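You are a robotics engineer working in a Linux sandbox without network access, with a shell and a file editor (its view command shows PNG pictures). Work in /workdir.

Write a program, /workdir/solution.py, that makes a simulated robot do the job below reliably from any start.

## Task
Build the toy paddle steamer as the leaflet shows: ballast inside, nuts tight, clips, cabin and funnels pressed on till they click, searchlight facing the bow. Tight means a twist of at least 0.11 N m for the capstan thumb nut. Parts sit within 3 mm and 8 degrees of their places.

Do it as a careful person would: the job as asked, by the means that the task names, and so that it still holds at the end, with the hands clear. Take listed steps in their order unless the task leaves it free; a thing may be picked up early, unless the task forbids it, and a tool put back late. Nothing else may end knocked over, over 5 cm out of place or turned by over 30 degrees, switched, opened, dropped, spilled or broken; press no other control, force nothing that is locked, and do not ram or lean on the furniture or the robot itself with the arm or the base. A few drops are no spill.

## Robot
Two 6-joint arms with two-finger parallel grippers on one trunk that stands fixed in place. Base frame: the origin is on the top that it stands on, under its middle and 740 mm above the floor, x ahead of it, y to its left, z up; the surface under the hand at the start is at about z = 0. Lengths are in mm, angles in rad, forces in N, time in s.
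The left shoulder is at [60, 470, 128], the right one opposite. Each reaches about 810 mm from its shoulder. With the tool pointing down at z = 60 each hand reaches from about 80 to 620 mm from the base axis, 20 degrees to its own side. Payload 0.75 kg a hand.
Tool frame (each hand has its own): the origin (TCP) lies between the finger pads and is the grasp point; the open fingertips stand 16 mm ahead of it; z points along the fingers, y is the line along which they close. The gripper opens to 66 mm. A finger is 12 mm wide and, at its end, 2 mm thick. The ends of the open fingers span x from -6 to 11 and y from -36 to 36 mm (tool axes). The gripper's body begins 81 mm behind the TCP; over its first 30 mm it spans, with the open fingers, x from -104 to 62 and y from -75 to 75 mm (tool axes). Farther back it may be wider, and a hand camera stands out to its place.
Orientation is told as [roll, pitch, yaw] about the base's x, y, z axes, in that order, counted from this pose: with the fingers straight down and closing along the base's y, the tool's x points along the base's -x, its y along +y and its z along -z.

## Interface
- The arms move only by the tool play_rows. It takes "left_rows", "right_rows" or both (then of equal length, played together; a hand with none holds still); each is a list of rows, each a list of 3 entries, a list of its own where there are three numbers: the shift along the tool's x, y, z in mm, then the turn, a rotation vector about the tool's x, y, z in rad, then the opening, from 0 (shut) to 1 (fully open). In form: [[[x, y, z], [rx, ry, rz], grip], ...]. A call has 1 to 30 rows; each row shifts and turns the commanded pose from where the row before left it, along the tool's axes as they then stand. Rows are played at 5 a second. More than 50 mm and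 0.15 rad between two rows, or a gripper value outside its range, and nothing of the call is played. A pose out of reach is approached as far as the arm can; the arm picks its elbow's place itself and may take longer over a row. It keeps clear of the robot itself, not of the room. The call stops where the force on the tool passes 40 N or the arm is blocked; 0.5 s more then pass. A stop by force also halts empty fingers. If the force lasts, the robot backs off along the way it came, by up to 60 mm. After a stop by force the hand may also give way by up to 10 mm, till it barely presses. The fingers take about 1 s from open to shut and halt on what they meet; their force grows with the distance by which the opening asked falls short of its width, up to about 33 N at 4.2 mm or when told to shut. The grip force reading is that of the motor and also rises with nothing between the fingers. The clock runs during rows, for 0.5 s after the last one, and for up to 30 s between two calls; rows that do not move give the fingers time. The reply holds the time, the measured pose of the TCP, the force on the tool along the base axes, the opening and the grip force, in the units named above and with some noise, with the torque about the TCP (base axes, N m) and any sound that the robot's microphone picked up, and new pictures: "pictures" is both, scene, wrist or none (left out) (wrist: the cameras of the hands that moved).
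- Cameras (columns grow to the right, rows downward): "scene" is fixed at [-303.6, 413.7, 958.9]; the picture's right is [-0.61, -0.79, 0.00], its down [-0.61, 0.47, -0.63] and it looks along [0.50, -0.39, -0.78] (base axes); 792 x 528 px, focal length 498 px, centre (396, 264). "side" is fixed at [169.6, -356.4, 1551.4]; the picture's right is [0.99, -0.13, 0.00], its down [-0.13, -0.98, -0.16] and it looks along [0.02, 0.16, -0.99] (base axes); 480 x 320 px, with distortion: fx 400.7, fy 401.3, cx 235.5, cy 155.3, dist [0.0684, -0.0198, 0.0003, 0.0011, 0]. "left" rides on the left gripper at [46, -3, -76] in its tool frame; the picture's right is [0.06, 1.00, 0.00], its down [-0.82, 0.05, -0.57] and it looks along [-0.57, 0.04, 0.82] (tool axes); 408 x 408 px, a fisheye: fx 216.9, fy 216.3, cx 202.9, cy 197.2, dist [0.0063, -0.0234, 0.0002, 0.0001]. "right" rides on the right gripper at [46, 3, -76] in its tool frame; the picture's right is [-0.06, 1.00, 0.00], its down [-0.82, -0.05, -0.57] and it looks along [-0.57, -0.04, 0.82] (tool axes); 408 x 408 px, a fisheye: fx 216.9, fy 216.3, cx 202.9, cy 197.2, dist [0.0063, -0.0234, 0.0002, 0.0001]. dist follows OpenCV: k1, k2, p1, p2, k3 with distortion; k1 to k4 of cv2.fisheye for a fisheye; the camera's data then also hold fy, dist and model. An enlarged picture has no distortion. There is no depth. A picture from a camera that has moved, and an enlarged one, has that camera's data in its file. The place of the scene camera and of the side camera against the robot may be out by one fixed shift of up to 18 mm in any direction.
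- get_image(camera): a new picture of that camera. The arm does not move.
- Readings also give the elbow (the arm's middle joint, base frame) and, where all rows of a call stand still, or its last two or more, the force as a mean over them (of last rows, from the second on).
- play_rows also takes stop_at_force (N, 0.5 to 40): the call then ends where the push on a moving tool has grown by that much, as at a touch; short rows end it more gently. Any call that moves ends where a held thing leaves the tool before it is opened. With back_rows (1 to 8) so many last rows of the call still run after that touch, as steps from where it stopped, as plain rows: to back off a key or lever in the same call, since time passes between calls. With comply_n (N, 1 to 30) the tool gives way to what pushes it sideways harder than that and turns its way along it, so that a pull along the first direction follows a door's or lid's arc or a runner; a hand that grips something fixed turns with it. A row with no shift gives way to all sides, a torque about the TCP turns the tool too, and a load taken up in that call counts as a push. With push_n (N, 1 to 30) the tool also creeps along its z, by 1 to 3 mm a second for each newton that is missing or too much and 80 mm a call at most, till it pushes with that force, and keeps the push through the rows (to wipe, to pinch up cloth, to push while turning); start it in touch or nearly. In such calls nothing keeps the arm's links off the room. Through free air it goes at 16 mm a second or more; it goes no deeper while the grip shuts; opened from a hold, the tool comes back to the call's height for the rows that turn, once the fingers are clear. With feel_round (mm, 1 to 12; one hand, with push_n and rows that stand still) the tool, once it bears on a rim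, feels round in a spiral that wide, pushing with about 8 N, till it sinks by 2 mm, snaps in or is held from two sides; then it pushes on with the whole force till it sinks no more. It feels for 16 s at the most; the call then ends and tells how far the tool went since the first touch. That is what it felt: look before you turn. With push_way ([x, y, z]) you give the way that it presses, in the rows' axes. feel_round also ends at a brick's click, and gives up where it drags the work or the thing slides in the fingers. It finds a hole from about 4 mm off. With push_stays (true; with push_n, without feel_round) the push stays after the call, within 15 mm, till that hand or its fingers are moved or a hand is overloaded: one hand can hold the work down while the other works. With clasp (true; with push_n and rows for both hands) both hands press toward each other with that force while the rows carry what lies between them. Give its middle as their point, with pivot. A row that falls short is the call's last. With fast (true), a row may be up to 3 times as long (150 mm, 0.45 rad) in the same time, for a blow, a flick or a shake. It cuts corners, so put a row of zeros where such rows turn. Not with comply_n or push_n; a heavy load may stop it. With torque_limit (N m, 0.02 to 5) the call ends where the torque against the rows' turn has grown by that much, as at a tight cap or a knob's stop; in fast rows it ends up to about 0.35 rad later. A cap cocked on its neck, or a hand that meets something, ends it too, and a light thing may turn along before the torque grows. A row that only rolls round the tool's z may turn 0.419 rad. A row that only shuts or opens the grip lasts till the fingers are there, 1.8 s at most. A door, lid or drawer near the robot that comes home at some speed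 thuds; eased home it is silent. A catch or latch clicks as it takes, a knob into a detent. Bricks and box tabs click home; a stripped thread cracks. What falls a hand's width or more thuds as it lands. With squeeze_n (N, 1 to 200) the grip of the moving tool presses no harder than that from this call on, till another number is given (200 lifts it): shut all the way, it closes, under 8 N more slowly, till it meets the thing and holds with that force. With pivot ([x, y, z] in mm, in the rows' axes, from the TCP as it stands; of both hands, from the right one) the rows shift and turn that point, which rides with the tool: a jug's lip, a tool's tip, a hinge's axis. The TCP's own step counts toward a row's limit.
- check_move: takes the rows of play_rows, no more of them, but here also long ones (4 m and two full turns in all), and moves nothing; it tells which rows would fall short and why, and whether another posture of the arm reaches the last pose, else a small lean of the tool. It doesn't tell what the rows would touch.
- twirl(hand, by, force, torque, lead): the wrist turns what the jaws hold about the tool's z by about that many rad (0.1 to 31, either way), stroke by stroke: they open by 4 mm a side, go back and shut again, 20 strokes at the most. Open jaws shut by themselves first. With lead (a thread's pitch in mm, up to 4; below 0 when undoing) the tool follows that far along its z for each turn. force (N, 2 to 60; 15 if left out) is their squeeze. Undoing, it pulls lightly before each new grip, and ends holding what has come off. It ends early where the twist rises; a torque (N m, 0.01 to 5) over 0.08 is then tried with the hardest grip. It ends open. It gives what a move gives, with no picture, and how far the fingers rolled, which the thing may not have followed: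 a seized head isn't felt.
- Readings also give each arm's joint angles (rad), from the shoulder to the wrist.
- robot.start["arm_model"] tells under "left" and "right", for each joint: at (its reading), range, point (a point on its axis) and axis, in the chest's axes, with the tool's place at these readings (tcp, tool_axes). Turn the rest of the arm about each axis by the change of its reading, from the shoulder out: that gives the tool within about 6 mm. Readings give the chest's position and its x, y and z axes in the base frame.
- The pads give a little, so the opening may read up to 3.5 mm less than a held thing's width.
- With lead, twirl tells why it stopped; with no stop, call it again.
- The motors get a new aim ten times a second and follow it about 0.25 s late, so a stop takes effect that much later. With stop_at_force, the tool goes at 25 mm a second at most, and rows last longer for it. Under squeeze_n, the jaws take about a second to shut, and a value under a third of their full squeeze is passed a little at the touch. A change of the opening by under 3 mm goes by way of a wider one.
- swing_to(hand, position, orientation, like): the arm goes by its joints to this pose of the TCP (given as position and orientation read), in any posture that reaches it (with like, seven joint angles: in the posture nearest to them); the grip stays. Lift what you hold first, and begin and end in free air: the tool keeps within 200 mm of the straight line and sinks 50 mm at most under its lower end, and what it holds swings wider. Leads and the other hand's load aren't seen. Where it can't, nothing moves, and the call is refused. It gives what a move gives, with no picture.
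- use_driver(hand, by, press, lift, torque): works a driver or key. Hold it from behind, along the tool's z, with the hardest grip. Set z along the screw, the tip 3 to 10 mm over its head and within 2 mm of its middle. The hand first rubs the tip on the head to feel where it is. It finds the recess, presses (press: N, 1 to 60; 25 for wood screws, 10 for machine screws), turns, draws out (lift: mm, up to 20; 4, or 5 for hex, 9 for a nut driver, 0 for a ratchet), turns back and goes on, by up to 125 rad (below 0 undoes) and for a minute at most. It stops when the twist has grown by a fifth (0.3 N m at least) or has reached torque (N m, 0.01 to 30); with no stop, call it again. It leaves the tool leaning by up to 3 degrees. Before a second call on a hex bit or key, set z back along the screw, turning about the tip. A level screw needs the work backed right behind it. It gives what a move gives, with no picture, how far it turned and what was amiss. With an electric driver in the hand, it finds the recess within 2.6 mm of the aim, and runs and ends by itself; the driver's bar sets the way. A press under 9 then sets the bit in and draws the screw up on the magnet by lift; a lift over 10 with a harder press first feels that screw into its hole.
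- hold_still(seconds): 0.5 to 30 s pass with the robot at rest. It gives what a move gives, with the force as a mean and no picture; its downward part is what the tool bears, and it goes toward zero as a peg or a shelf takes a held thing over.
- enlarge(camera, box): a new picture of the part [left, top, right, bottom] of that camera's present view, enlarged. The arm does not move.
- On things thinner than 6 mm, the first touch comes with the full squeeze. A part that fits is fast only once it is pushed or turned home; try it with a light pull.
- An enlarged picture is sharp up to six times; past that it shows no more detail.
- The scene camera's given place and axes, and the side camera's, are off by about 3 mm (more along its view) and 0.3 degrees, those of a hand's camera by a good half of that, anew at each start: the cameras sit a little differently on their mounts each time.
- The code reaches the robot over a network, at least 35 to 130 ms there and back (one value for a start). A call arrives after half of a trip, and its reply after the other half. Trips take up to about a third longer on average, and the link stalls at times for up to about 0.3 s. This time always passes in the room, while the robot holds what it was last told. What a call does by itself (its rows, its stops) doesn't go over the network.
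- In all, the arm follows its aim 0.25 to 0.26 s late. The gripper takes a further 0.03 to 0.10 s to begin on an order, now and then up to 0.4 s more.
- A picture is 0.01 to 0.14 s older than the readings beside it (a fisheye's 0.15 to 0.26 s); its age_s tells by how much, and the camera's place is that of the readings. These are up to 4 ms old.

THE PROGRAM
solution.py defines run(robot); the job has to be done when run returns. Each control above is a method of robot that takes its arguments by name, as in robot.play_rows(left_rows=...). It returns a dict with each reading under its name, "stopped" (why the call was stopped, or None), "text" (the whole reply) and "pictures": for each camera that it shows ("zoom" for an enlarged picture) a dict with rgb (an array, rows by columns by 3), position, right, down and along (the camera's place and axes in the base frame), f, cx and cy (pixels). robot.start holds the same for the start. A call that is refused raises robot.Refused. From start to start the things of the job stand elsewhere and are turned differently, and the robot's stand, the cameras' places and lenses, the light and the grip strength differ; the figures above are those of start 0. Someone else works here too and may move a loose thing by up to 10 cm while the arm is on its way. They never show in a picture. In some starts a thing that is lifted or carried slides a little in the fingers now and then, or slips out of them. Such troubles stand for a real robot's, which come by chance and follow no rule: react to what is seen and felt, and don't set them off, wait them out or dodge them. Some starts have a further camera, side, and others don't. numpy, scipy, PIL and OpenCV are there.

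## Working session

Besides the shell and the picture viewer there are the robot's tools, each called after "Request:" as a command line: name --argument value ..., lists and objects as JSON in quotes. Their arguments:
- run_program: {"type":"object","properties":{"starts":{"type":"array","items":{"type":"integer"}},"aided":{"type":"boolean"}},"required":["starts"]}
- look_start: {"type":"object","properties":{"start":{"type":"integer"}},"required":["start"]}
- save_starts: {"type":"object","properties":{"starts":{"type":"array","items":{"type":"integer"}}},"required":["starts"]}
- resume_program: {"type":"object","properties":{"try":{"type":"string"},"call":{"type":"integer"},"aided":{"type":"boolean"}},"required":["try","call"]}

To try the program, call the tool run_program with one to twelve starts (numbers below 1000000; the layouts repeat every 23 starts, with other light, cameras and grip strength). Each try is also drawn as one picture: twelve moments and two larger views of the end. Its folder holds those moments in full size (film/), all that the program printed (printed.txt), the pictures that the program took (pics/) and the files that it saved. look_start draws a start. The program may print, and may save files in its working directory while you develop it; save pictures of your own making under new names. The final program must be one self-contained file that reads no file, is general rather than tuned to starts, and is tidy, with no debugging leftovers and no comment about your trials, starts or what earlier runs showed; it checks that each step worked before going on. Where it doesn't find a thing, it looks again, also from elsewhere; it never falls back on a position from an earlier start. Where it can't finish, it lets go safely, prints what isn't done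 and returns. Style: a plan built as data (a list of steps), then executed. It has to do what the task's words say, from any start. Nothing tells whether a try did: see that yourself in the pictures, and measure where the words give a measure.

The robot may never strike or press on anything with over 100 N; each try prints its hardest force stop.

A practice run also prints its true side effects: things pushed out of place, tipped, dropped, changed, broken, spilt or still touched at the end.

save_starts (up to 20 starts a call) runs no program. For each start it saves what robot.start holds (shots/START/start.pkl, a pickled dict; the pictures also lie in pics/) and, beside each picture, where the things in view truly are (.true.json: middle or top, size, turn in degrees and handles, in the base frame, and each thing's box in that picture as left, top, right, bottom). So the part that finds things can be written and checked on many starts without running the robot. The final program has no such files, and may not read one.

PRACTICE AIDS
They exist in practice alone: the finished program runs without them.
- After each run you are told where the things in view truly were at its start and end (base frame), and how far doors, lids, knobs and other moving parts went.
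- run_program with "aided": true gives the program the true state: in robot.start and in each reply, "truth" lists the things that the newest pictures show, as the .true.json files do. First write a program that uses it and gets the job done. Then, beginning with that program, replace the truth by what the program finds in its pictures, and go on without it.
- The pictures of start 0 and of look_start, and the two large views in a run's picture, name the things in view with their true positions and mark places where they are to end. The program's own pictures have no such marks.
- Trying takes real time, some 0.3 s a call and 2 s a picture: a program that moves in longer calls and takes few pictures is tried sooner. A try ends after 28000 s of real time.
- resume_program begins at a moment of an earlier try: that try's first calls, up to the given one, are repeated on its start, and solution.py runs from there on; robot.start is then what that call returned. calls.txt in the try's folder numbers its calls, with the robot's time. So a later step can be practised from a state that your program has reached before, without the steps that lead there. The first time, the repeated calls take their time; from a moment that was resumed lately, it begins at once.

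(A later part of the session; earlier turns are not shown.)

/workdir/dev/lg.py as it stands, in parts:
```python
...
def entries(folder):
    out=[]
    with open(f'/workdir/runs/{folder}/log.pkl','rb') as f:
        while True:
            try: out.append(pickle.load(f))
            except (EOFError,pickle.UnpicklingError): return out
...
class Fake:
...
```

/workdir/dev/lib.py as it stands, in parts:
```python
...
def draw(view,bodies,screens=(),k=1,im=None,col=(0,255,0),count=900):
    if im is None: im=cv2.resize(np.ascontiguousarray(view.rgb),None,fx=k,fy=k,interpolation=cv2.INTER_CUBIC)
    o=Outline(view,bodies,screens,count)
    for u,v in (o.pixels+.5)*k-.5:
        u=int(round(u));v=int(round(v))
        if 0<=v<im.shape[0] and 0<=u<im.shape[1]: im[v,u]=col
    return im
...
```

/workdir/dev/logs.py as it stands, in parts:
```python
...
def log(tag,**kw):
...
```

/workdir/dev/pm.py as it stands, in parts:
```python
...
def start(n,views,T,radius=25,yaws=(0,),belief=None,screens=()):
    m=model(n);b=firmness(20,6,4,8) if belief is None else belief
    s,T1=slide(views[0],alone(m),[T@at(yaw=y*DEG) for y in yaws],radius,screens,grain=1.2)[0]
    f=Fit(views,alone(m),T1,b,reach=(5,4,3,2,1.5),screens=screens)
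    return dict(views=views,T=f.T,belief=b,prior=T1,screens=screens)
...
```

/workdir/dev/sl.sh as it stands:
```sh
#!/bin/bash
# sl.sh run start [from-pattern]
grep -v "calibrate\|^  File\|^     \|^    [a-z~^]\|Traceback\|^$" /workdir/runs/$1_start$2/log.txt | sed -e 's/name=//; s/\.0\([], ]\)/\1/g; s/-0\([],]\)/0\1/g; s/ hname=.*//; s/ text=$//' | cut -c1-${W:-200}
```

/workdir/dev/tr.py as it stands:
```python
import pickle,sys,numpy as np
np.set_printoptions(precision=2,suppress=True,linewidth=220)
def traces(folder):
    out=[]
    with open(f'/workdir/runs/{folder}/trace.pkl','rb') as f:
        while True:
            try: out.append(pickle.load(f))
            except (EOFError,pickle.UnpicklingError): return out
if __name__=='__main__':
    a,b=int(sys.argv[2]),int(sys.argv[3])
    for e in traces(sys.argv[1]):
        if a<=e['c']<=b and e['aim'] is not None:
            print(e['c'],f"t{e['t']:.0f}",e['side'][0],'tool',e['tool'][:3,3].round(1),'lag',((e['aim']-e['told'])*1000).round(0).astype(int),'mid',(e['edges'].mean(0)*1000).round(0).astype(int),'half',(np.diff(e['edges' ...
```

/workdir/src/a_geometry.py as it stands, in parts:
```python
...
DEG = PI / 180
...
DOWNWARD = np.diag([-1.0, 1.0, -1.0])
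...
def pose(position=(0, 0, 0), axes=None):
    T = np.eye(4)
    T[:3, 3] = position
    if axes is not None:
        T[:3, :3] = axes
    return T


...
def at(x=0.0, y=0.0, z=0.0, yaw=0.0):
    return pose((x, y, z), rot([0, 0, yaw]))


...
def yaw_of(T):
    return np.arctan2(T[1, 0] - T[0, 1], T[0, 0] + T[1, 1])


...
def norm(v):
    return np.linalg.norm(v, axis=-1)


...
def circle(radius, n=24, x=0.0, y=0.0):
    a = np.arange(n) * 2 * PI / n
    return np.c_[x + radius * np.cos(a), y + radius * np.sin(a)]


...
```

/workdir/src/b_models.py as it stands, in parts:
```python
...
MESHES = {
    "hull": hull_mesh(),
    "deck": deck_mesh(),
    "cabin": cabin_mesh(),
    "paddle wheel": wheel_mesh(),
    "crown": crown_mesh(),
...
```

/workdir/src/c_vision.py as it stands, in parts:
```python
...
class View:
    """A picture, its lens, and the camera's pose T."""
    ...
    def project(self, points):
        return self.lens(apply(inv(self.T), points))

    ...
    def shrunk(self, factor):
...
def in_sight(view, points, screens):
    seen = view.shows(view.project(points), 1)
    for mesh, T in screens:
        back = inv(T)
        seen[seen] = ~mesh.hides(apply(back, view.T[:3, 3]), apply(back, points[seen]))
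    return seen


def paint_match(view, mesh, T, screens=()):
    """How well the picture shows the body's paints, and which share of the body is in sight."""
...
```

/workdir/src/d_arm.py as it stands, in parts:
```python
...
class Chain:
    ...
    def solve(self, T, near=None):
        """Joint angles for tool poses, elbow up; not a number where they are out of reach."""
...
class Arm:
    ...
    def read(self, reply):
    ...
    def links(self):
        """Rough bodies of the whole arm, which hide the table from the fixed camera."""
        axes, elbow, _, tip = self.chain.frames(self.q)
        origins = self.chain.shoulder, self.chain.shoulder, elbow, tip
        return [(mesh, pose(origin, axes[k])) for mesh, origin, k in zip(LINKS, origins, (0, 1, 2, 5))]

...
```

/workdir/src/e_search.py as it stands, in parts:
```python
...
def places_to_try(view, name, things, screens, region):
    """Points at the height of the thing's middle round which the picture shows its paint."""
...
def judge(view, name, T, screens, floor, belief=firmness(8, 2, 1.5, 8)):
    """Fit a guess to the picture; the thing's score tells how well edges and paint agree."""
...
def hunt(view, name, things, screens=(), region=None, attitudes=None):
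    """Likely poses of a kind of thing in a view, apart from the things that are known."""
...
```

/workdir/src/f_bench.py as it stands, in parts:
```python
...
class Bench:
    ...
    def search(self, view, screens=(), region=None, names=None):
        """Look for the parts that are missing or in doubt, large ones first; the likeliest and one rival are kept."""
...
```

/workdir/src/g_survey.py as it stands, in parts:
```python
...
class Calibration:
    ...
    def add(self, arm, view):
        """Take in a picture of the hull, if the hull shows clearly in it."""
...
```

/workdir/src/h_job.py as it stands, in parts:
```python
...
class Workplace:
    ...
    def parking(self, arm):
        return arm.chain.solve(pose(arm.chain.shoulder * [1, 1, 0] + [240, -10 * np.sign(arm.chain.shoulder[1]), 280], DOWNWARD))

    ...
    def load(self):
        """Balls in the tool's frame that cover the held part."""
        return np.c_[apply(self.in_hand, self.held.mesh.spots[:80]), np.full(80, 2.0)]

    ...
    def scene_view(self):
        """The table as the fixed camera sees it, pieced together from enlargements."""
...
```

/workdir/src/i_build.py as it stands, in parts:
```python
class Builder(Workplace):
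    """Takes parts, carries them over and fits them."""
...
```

View /workdir/pics/m.png

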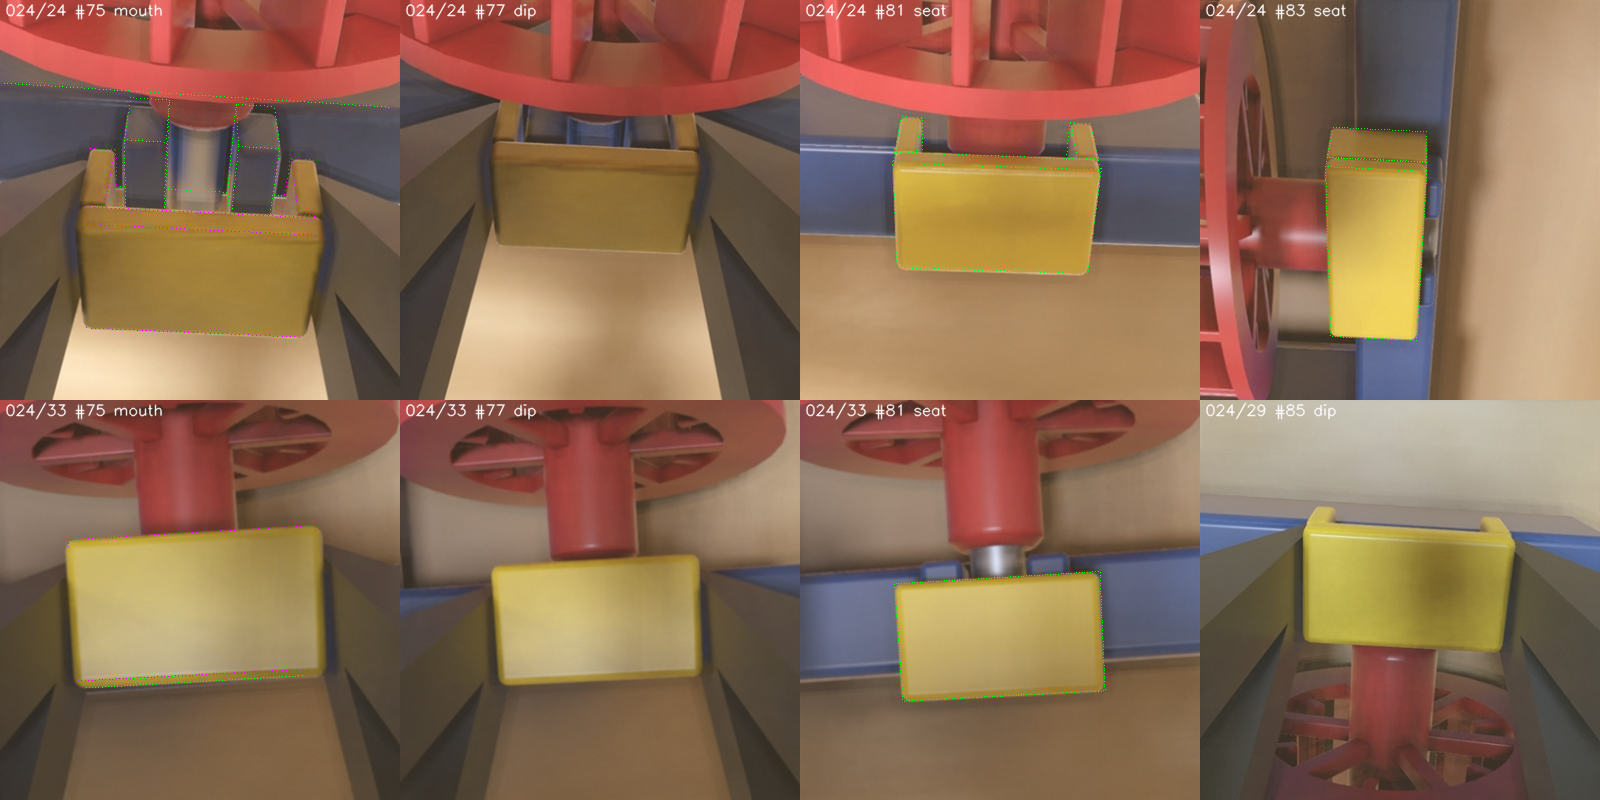

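```bash
cd /workdir; cat > dev/c2.py <<'E'
import sys,re,os;sys.path.insert(0,'/workdir/dev')
from tr import *
# tool drift (tool x,y; z) from trim onwards for a step
run,steps=sys.argv[1],[int(x) for x in sys.argv[2].split(',')]
for f in sorted(os.listdir('runs')):
    if f[:3]!=run: continue
    es={e['c']:e for e in traces(f)};txt=open(f'runs/{f}/log.txt').read()
    for k in steps:
        m=re.search(rf'== step {k} .*?(?=== step|\Z)',txt,re.S)
        if not m: continue
        t=re.search(r'c(\d+) trim',m[0]);b=re.search(r'trim.*?c(\d+) boat .*?moved=\[([^\]]*)\]',m[0],re.S);s=re.search(r'seat .*across=(\S+)',m[0])
        if not t or not b: continue
        c0=int(t[1]);T0=es[c0]['tool'];x=T0[:3,0]*[1,1,0];x/=np.linalg.norm(x);y=np.cross([0,0,-1],x)
        snaps=[int(c) for c in re.findall(r'heard: snap.* (\d+)',m[0])]
        out=[]
        for c in range(c0+1,int(b[1])-3):
            if c in es:
                d=es[c]['tool'][:3,3]+12*es[c]['tool'][:3,2]-T0[:3,3]-12*T0[:3,2];out.append(f"{'*' if c in snaps else ''}({d@x:.1f},{d@y:.1f},{d[2]:.0f})")
        mv=np.array(eval(b[2]))[:3]
        print(f[9:],k,es[c0]['side'][0],f"{np.linalg.norm(T0[:2,3]-[60,470*(1 if es[c0]['side']=='left' else -1)]):.0f}",*out[:6],f'boat {mv@x:.1f},{mv@y:.1f} across',s and s[1])
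E
python3 dev/c2.py 024 2,3
```

```text
19 2 l 499 (0.9,0.3,-12) *(1.0,0.1,-15) (1.1,0.2,-15) boat 0.0,1.1 across 0.32
19 3 l 464 (0.6,1.1,-13) *(0.4,1.4,-15) (0.4,1.5,-15) boat 0.3,0.8 across 0.33
24 2 l 432 (1.0,-0.2,-12) (2.8,0.6,-16) (3.2,0.3,-16) (3.3,0.1,-17) (3.8,-0.2,-17) (3.6,-0.3,-16) boat -0.2,-0.3 across 3.15
24 3 l 375 (0.5,1.2,-14) *(1.6,3.4,-17) (1.5,3.6,-16) boat 0.9,3.4 across 0.83
25 2 l 440 (0.3,-0.4,-15) *(0.1,-0.8,-16) (0.0,-1.0,-16) boat -0.2,-0.9 across 0.52
25 3 l 384 (1.0,0.9,-13) *(1.0,0.9,-14) (1.0,0.8,-14) boat 0.3,-0.0 across 1.43
26 2 l 465 (0.9,0.1,-15) *(0.7,-0.0,-16) (-1.2,-2.2,-14) boat -1.1,-2.4 across 0.4
26 3 l 407 *(0.4,0.6,-15) (0.3,0.5,-15) (0.2,0.6,-15) boat -0.0,0.4 across 0.38
27 2 l 446 (2.7,1.8,-15) *(2.9,1.7,-17) (2.8,1.8,-17) boat 0.2,1.1 across 0.44
27 3 l 400 (-0.4,0.9,-15) *(-0.0,0.8,-17) (0.1,0.5,-17) boat -0.1,0.4 across 0.88
28 2 l 479 (2.0,0.7,-18) *(1.7,0.3,-19) (1.7,0.3,-19) boat -0.5,-0.6 across 0.39
28 3 l 422 (-0.4,0.6,-15) *(0.3,0.6,-17) (0.2,0.5,-17) boat -0.1,0.4 across 0.96
29 2 l 433 (2.0,1.7,-15) *(2.5,1.7,-18) (2.7,2.1,-17) boat 0.6,0.5 across 0.4
29 3 l 371 (3.0,1.1,-9) (7.2,2.4,-14) (8.1,2.6,-14) (9.8,3.0,-14) (10.8,4.0,-15) (12.2,4.8,-16) boat -1.5,5.4 across 3.12
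30 2 r 292 (1.4,-1.8,-11) (2.5,-5.6,-14) (2.8,-6.2,-15) (2.4,-6.9,-16) (3.1,-7.8,-16) (2.9,-7.4,-15) boat 1.3,-5.2 across 3.83
31 2 r 534 *(0.3,2.5,-23) (0.3,2.5,-24) (0.6,3.8,-23) boat -0.2,1.9 across 1.98
31 3 l 620 (2.3,0.3,-12) (3.8,0.0,-18) (4.6,0.6,-19) (5.5,0.7,-20) (7.0,1.8,-21) (8.3,1.7,-21) boat -4.6,3.0 across 4.19
33 2 r 363 (-0.4,0.0,-11) (-2.3,2.2,-14) (-3.3,4.3,-17) (-3.1,4.5,-17) (-3.8,5.8,-18) (-3.0,5.1,-17) boat -1.4,4.2 across 4.11
46 2 l 491 (-0.2,0.5,-15) *(-0.2,0.2,-16) (-0.3,0.1,-15) boat -0.5,0.5 across 0.45
46 3 l 446 (0.5,0.8,-15) *(0.4,0.4,-16) (0.4,0.3,-16) boat 0.3,-0.1 across 0.73
```

```bash
cd /workdir; W=150 dev/sl.sh 024 36 | grep "sighting\|hull" | cut -c1-110 | head -24; python3 dev/lg.py 024_start36 1 3 5 7 9 11 13 15 w=1200
```

```text
#0 t13 c19 sighting score=0.25 support=0.25 paint=[0.17,0.7] spread=8
#2 t19 c21 sighting score=0.24 support=0.24 paint=[0.11,0.86] spread=8
#4 t27 c24 sighting score=0.4 support=0.4 paint=[0.24,0.99] spread=8
#6 t34 c26 sighting score=0.3 support=0.3 paint=[0.41,0.9] spread=8
#8 t45 c29 sighting score=0.22 support=0.22 paint=[0.23,0.99] spread=8
#10 t49 c31 sighting score=0.22 support=0.22 paint=[0.2,0.95] spread=8
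#12 t54 c33 sighting score=0.31 support=0.31 paint=[0.62,0.72] spread=8
#14 t62 c36 sighting score=0.18 support=0.18 paint=[0.37,0.91] spread=8
#17 t73 c54 sighting score=0.32 support=0.32 paint=[0.21,0.9] spread=8
#19 t79 c56 sighting score=0.28 support=0.28 paint=[0.09,0.91] spread=8
#21 t82 c58 sighting score=0.34 support=0.34 paint=[0.27,0.95] spread=8
#23 t90 c60 sighting score=0.33 support=0.33 paint=[0.14,0.81] spread=8
#25 t96 c62 sighting score=0.37 support=0.37 paint=[0.21,0.92] spread=8
#27 t100 c64 sighting score=0.33 support=0.33 paint=[0.13,0.75] spread=8
#29 t109 c67 sighting score=0.38 support=0.38 paint=[0.18,0.94] spread=8
#31 t116 c69 sighting score=0.32 support=0.32 paint=[0.14,1] spread=8
#34 t128 c87 sighting score=0.31 support=0.32 paint=[0.11,1] spread=8
#36 t134 c89 sighting score=0.36 support=0.36 paint=[0.24,0.42] spread=8
#38 t138 c91 sighting score=0.28 support=0.28 paint=[0.09,0.88] spread=8
#40 t145 c93 sighting score=0.34 support=0.34 paint=[0.19,0.9] spread=8
#42 t151 c95 sighting score=0.31 support=0.31 paint=[0.12,0.92] spread=8
#44 t155 c97 sighting score=0.3 support=0.3 paint=[0.29,0.64] spread=8
#46 t164 c100 sighting score=0.37 support=0.37 paint=[0.17,0.99] spread=8
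#48 t170 c102 sighting score=0.32 support=0.32 paint=[0.13,0.95] spread=8
```

View /workdir/pics/m.png

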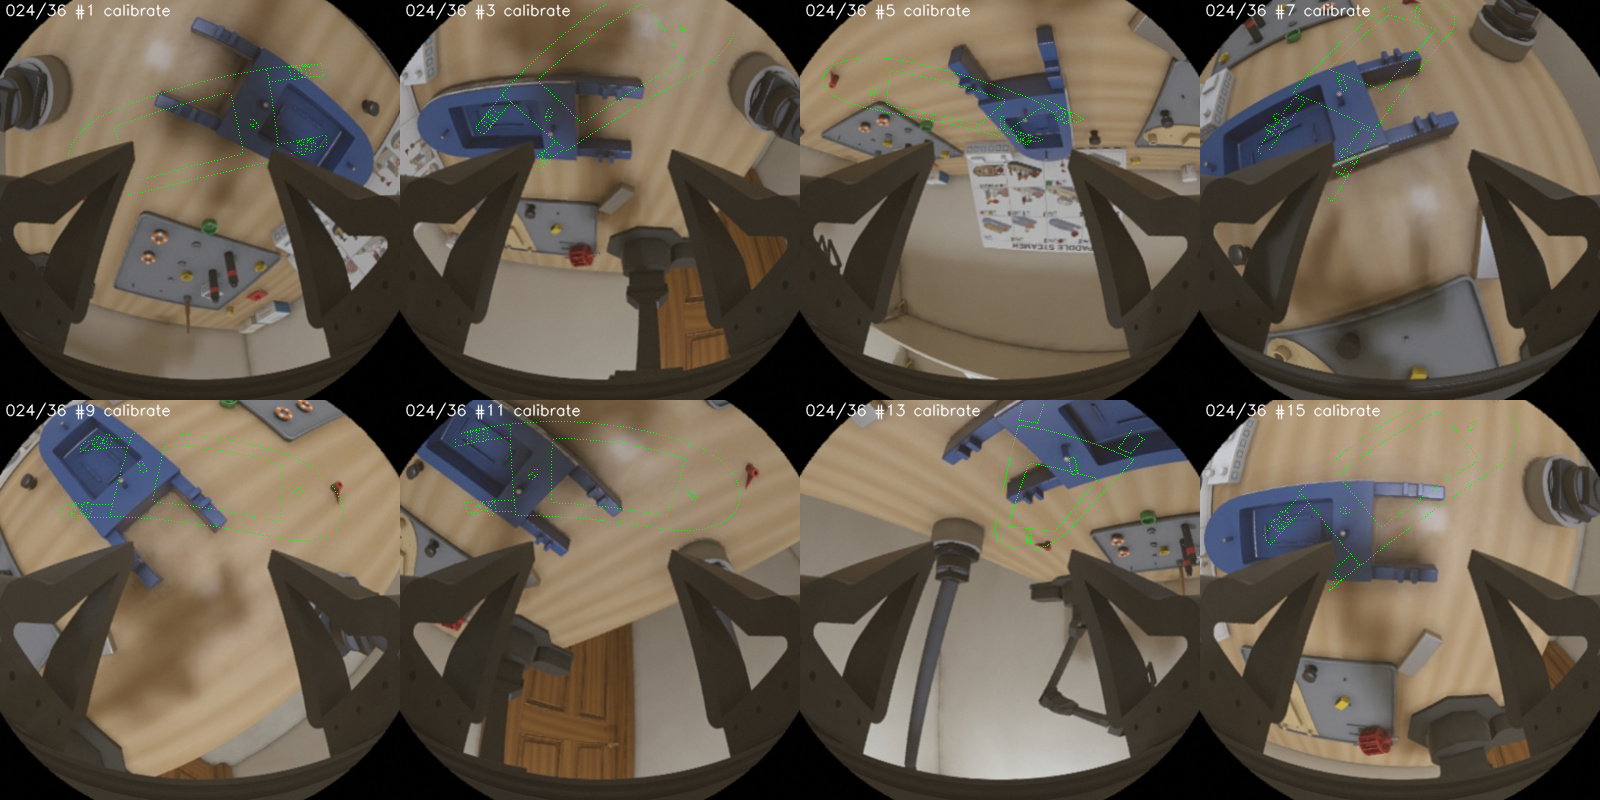

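```bash
cd /workdir; cat > dev/k1.py <<'E'
import sys,types,pickle;sys.path.insert(0,'/workdir/dev')
from lg import *
def scene_of(folder,shot=0):
    folder='/workdir/runs/'+folder
    n=sorted(int(os.path.basename(p)[:-10]) for p in glob.glob(folder+'/pics/*_scene.png'))[shot]
    job=Builder(types.SimpleNamespace(start=pickle.load(open(f'{folder}/start.pkl','rb'))))
    f=Fake(folder,n);job.robot.robot=f;f.Refused=KeyError;job.park=lambda a:None
    for a in job.arms: a.told=job.parking(a)-a.offsets
    return job,job.scene_view()
if __name__=='__main__':
    print(sorted(os.path.basename(p) for p in glob.glob('/workdir/runs/024_start36/pics/*_scene.png')))
    job,scene=scene_of('024_start36',int(sys.argv[1]))
    hs=hunt(scene,'hull',[],scene.fingers,(np.array([300,0]),260))
    for h in hs: print(h.T[:3,3],yaw_of(h.T)/DEG,h.score)
    T=at(334,94,0,1*DEG);print('true',judge(scene,'hull',T,scene.fingers,0).score,paint_match(scene,MESHES['hull'],T,scene.fingers))
    seeds=places_to_try(scene,'hull',[],scene.fingers,(np.array([300,0]),260));print(len(seeds),seeds.min(0),seeds.max(0))
    s=scene.shrunk(3);im=draw(s,[(MESHES['hull'],T)]+s.fingers if hasattr(s,'fingers') else [],[],1)
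    for u in s.project(seeds): cv2.circle(im,tuple(int(x) for x in u),1,(255,255,0),-1)
    cv2.imwrite('/workdir/pics/m.png',im[...,::-1])
E
python3 dev/k1.py 1; sed -n '/^def slide/,$p' src/c_vision.py
```

```text
['000_scene.png', '004_scene.png', '047_scene.png', '087_scene.png', '125_scene.png']
[239.65   7.55   0.47] -113.38374886743114 0.033031795796280704
true 0.024508086067414694 (0.20005342364311218, 0.0625)
57 [185.   25.   28.8] [250.   45.   28.8]
def slide(view, mesh, poses, radius, peaks=1, rivals=1):
    """Slide poses level by up to radius (mm). For each peak of edge and paint match, the best (score, pose)."""
    middle, grain = apply(poses[0], mesh.middle), max(mesh.radius / 25, 0.8)
    view = view.crop(middle, radius + mesh.radius).shrunk(grain * view.scale(middle))
    r = int(min(radius * view.scale(middle), 100)) + 1
    maps = dict(enumerate(edge_maps(view)), **{name: view.paint(name) for name in set(mesh.spot_paint)})
    maps = {key: np.pad(image, 2 * r) for key, image in maps.items()}

    def mean_shifted(keys, pixels):
        inside = view.shows(pixels, -r)
        cells = np.round(pixels[inside]).astype(int) + r
        return sum((maps[key][v:v + 2 * r + 1, u:u + 2 * r + 1] for key, (u, v) in zip(keys[inside], cells)),
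                   np.zeros((2 * r + 1, 2 * r + 1), np.float32)) / max(len(cells), 0.6 * len(pixels), 8)

    wide = copy.copy(view)
    wide.centre, wide.size = view.centre + r, view.size + 2 * r
    scores = []
    for T in poses:
        outline = Outline(wide, [(mesh, T)], count=120)
        bins = np.round(np.arctan2(outline.normals[:, 1], outline.normals[:, 0]) * 8 / PI).astype(int) % 8
        points, paints = facing_spots(view, mesh, T, 40)
        scores.append(mean_shifted(bins, outline.pixels - r) * (0.2 + 0.8 * mean_shifted(paints, view.project(points))))
    scores, found = np.array(scores), []
    near = int(min(0.5 * mesh.radius, 30) * view.scale(middle)) + 1
    for _ in range(peaks):
        v, u = np.unravel_index(np.argmax(scores.max(axis=0)), scores.shape[1:])
        low = np.maximum([v - near, u - near], 0)
        patch, rank = scores[:, low[0]:v + near + 1, low[1]:u + near + 1], []
        best = patch.max(axis=(1, 2))
        tops = np.flatnonzero((best >= np.roll(best, 1)) & (best >= np.roll(best, -1)))
        for k in tops[np.argsort(-best[tops])][:rivals]:
            moved = (low + np.unravel_index(np.argmax(patch[k]), patch[k].shape))[::-1] - r
            centre = apply(poses[k], mesh.middle)
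            shift = view.on_level(view.project(centre) + moved, centre[2]) - centre
            rank.append((float(best[k]), pose(poses[k][:3, 3] + shift, poses[k][:3, :3])))
        found.append(rank)
        patch[:] = 0
    return found
```

View /workdir/pics/m.png

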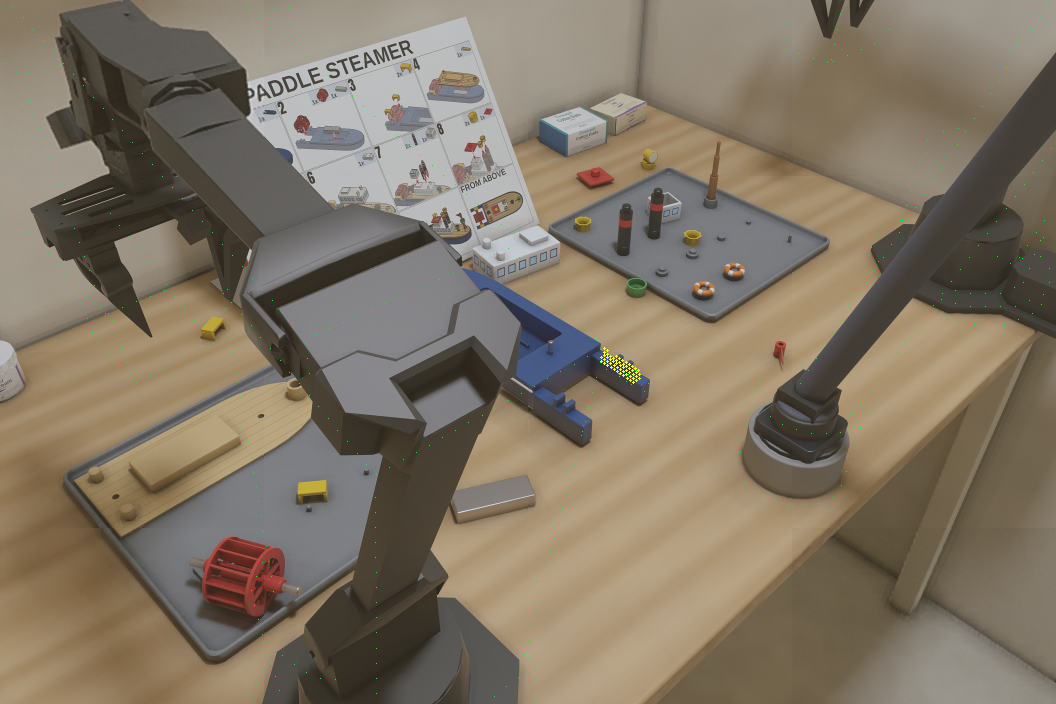

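```bash
cd /workdir; cat > dev/k2.py <<'E'
import sys,types,pickle;sys.path.insert(0,'/workdir/dev')
from lg import *
paths=sorted(glob.glob('runs/02[234]_start*/start.pkl'))+sorted(glob.glob('shots/*/start.pkl'))
seen=set();grid=np.array([(x,y,30) for x in range(170,481,30) for y in range(-200,201,30)],float)
for p in paths:
    st=pickle.load(open(p,'rb'));v=View(st['pictures']['scene']);key=tuple(v.T[:3,3].round(-1))
    if key in seen: continue
    seen.add(key);job=Builder(types.SimpleNamespace(start=st));arm=job.arms[int(v.T[1,3]<0)];out=[]
    for dx,dy,z in ((240,-10,280),(240,60,280),(330,50,230),(420,50,230),(420,-10,280),(200,-170,280),(60,-250,300),(150,-230,230)):
        arm.told=arm.chain.solve(pose(arm.chain.shoulder*[1,1,0]+[dx,dy*np.sign(arm.chain.shoulder[1]),z],DOWNWARD))
        out.append(1-in_sight(v,grid,arm.links()).mean())
    if out[0]>0.02 or len(seen)<4: print(p.split('/')[1],v.T[:3,3].round(),np.round(out,2),'side' in st['pictures'])
print(len(seen),np.min(list(seen),0),np.max(list(seen),0))
E
python3 dev/k2.py
```

```text
022_start10 [-115.  547.  950.] [0.   0.   0.   0.   0.   0.27 0.97 0.62] True
022_start13 [  23.  298. 1112.] [0.   0.   0.   0.   0.   0.09 0.41 0.32] True
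022_start2 [ -60.   33. 1093.] [0.   0.   0.   0.   0.   0.   0.05 0.  ] True
023_start16 [-361.  673.  769.] [0.27 0.35 0.12 0.01 0.01 0.05 0.43 0.32] True
024_start36 [-306.  664.  698.] [0.42 0.51 0.18 0.03 0.04 0.08 0.42 0.29] True
1 [-138.  623.  866.] [0.12 0.1  0.06 0.   0.02 0.32 0.99 0.65] True
3 [-333.  595.  784.] [0.06 0.17 0.03 0.   0.   0.01 0.47 0.3 ] True
31 [-360. -120.  700.] [ 460.  670. 1530.]
```

```bash
cd /workdir; python3 dev/st.py 024 27 step=7,8 | cut -c1-400; grep -m1 "^\[('hull'" runs/024_start27/log.txt | grep -o "('nut[^)]*)" ; W=150 dev/sl.sh 024 27 | sed -n '/== step 7 /,$p' | grep "plan\|locate\|trouble\|close" | head -14; ls runs/024_start27/pics/*.true.json 2>/dev/null | head -2; python3 - <<'E'
import sys;sys.path.insert(0,'/workdir/dev')
from lg import *
for i,(tag,kw) in enumerate(entries('024_start27')):
    if tag in('scene','inspect'):
        n=[(T[:2,3].round().tolist(),round(s,2)) for nm,T,s in kw['things'] if nm=='nut']
        if i<60 or i%12==0: print(i,tag,np.round(kw.get('point',[0,0])[:2]),n)
E
```

```text
7 stern nut
   27 L0/0 |t3:0.3 (-0.9,0.1,-6) p8.2 T[0.07, 0.02, 0.17, 0.22, 0.2] S[0.98 0.2 -0.7 2]
8 bow nut
   27 L10/20> !Missing('the nut is not where it was') !Trouble('no nut has been found') !Trouble('no nut has been found') !Trouble('no nut has been found') !Trouble('no nut has been found') !Trouble('no nut has been found') !Trouble('no nut has been found') !Trouble('no nut has been found') !Trouble('no nut has been found')
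('nut', [363.0, 45.0], 0.77)
('nut', [20.0, 309.0], 0.75)
#146 t545 c348 plan nut cost=0 lean=0 yaw=315 side=left at=[363.2,45.47,-0.9] relay=None
#147 t555 c351 locate nut score=0.9 moved=[-0.57,-0.01,1.44,0.01,0,0]
#148 t561 c356 close nut score=0.91 moved=[-0.02,-0.2,0.37,0,0,0.03]
#184 t755 c496 plan nut cost=10.08 lean=20 yaw=270 side=left at=[19.77,308.97,-1] relay=[110,10,0]
#185 t761 c498 locate nut score=0.03 moved=[-0.33,1.9,0.88,0,0,0]
#186 t761 c498 trouble what=Missing('the nut is not where it was')
#263 t1100 c697 trouble what=Trouble('no nut has been found')
#303 t1283 c801 trouble what=Trouble('no nut has been found')
#342 t1465 c903 trouble what=Trouble('no nut has been found')
#382 t1658 c1009 trouble what=Trouble('no nut has been found')
#423 t1843 c1115 trouble what=Trouble('no nut has been found')
#461 t2006 c1212 trouble what=Trouble('no nut has been found')
#499 t2160 c1308 trouble what=Trouble('no nut has been found')
#535 t2324 c1405 trouble what=Trouble('no nut has been found')
22 scene [0 0] [([363.0, 45.0], 0.77), ([20.0, 309.0], 0.75)]
23 inspect [456. 535.] [([363.0, 45.0], 0.77), ([20.0, 309.0], 0.75)]
24 inspect [242. 396.] [([363.0, 45.0], 0.77), ([20.0, 309.0], 0.75)]
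25 inspect [114. 262.] [([363.0, 45.0], 0.77), ([20.0, 309.0], 0.75)]
26 inspect [ 427. -596.] [([363.0, 45.0], 0.77), ([20.0, 309.0], 0.75)]
27 inspect [ 101. -601.] [([363.0, 45.0], 0.77), ([20.0, 309.0], 0.75)]
28 inspect [ 631. -464.] [([363.0, 45.0], 0.77), ([20.0, 309.0], 0.75)]
29 inspect [626. 543.] [([363.0, 45.0], 0.77), ([20.0, 309.0], 0.75)]
30 inspect [168. 578.] [([363.0, 45.0], 0.77), ([20.0, 309.0], 0.75)]
192 inspect [ 315. -231.] [([278.0, 48.0], 0.9)]
204 inspect [ 438. -133.] [([278.0, 48.0], 0.9)]
216 inspect [  13. -333.] [([278.0, 48.0], 0.9)]
228 inspect [ 530. -399.] [([278.0, 48.0], 0.9)]
240 inspect [ 480. -570.] [([278.0, 48.0], 0.9)]
252 inspect [ 346. -601.] [([278.0, 48.0], 0.9)]
264 inspect [330. 425.] [([278.0, 48.0], 0.9)]
276 inspect [245. 541.] [([278.0, 48.0], 0.9)]
288 inspect [ 222. -144.] [([278.0, 48.0], 0.9)]
300 inspect [ 259. -629.] [([278.0, 48.0], 0.9)]
312 inspect [122. -53.] [([278.0, 48.0], 0.9)]
324 inspect [ 411. -589.] [([278.0, 48.0], 0.9)]
336 inspect [ 642. -627.] [([278.0, 48.0], 0.9)]
348 inspect [ 446. -411.] [([278.0, 48.0], 0.9)]
360 inspect [ 560. -546.] [([278.0, 48.0], 0.9)]
372 inspect [28. 79.] [([278.0, 48.0], 0.9)]
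384 inspect [519. 348.] [([278.0, 48.0], 0.9)]
396 inspect [ 31. 301.] [([278.0, 48.0], 0.9)]
408 inspect [380. 560.] [([278.0, 48.0], 0.9)]
420 inspect [641. 334.] [([278.0, 48.0], 0.9)]
432 inspect [  90. -155.] [([278.0, 48.0], 0.9)]
444 inspect [ 20. 179.] [([278.0, 48.0], 0.9)]
456 inspect [624. 402.] [([278.0, 48.0], 0.9)]
468 inspect [129. 264.] [([278.0, 48.0], 0.9)]
480 inspect [271. 329.] [([278.0, 48.0], 0.9)]
492 inspect [ 217. -424.] [([278.0, 48.0], 0.9)]
504 inspect [179. 151.] [([278.0, 48.0], 0.9)]
516 inspect [422.  94.] [([278.0, 48.0], 0.9)]
528 inspect [ 239. -384.] [([278.0, 48.0], 0.9)]
540 inspect [325. 192.] [([278.0, 48.0], 0.9)]
552 inspect [581. 259.] [([278.0, 48.0], 0.9)]
564 inspect [620. 387.] [([278.0, 48.0], 0.9)]
```

```bash
cd /workdir; ls; wc -l src/*.py; ls dev bak | head -150; df -h /workdir | tail -1
```

```text
bak
dev
pics
runs
shots
solution.py
src
start0
   215 src/a_geometry.py
   182 src/b_models.py
   369 src/c_vision.py
   334 src/d_arm.py
   121 src/e_search.py
   254 src/f_bench.py
    64 src/g_survey.py
   317 src/h_job.py
   517 src/i_build.py
    47 src/j_plan.py
  2420 total
bak:
src_014.tgz
src_020.tgz
src_021.tgz
src_023.tgz
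src_024.tgz
src_024b.tgz

dev:
b1.py
base.py
build.py
bundle.py
c1.py
c2.py
cal.pkl
cal1.py
cal2.py
cal3.py
cal4.py
cal5.py
cal6.py
cal7.py
cal_0.01.pkl
cal_3.pkl
d1.py
ed.py
f1.py
fb.py
fit1.py
fit2.py
fit3.py
fit4.py
fit5.py
fr1.py
g1.py
h1.py
h2.py
h3.py
h4.py
k1.py
k2.py
kin.py
lg.py
lib.py
logs.py
mont.py
names.py
p1.py
params.json
pm.py
run11.py
run15.py
run16.py
run20.py
run22.py
run7.py
run8.py
s1.py
s2.py
s3.py
sl.sh
st.py
sv.py
tf.py
tj.py
tr.py
/dev/vda        252G  5.9G   76G   8% /
```

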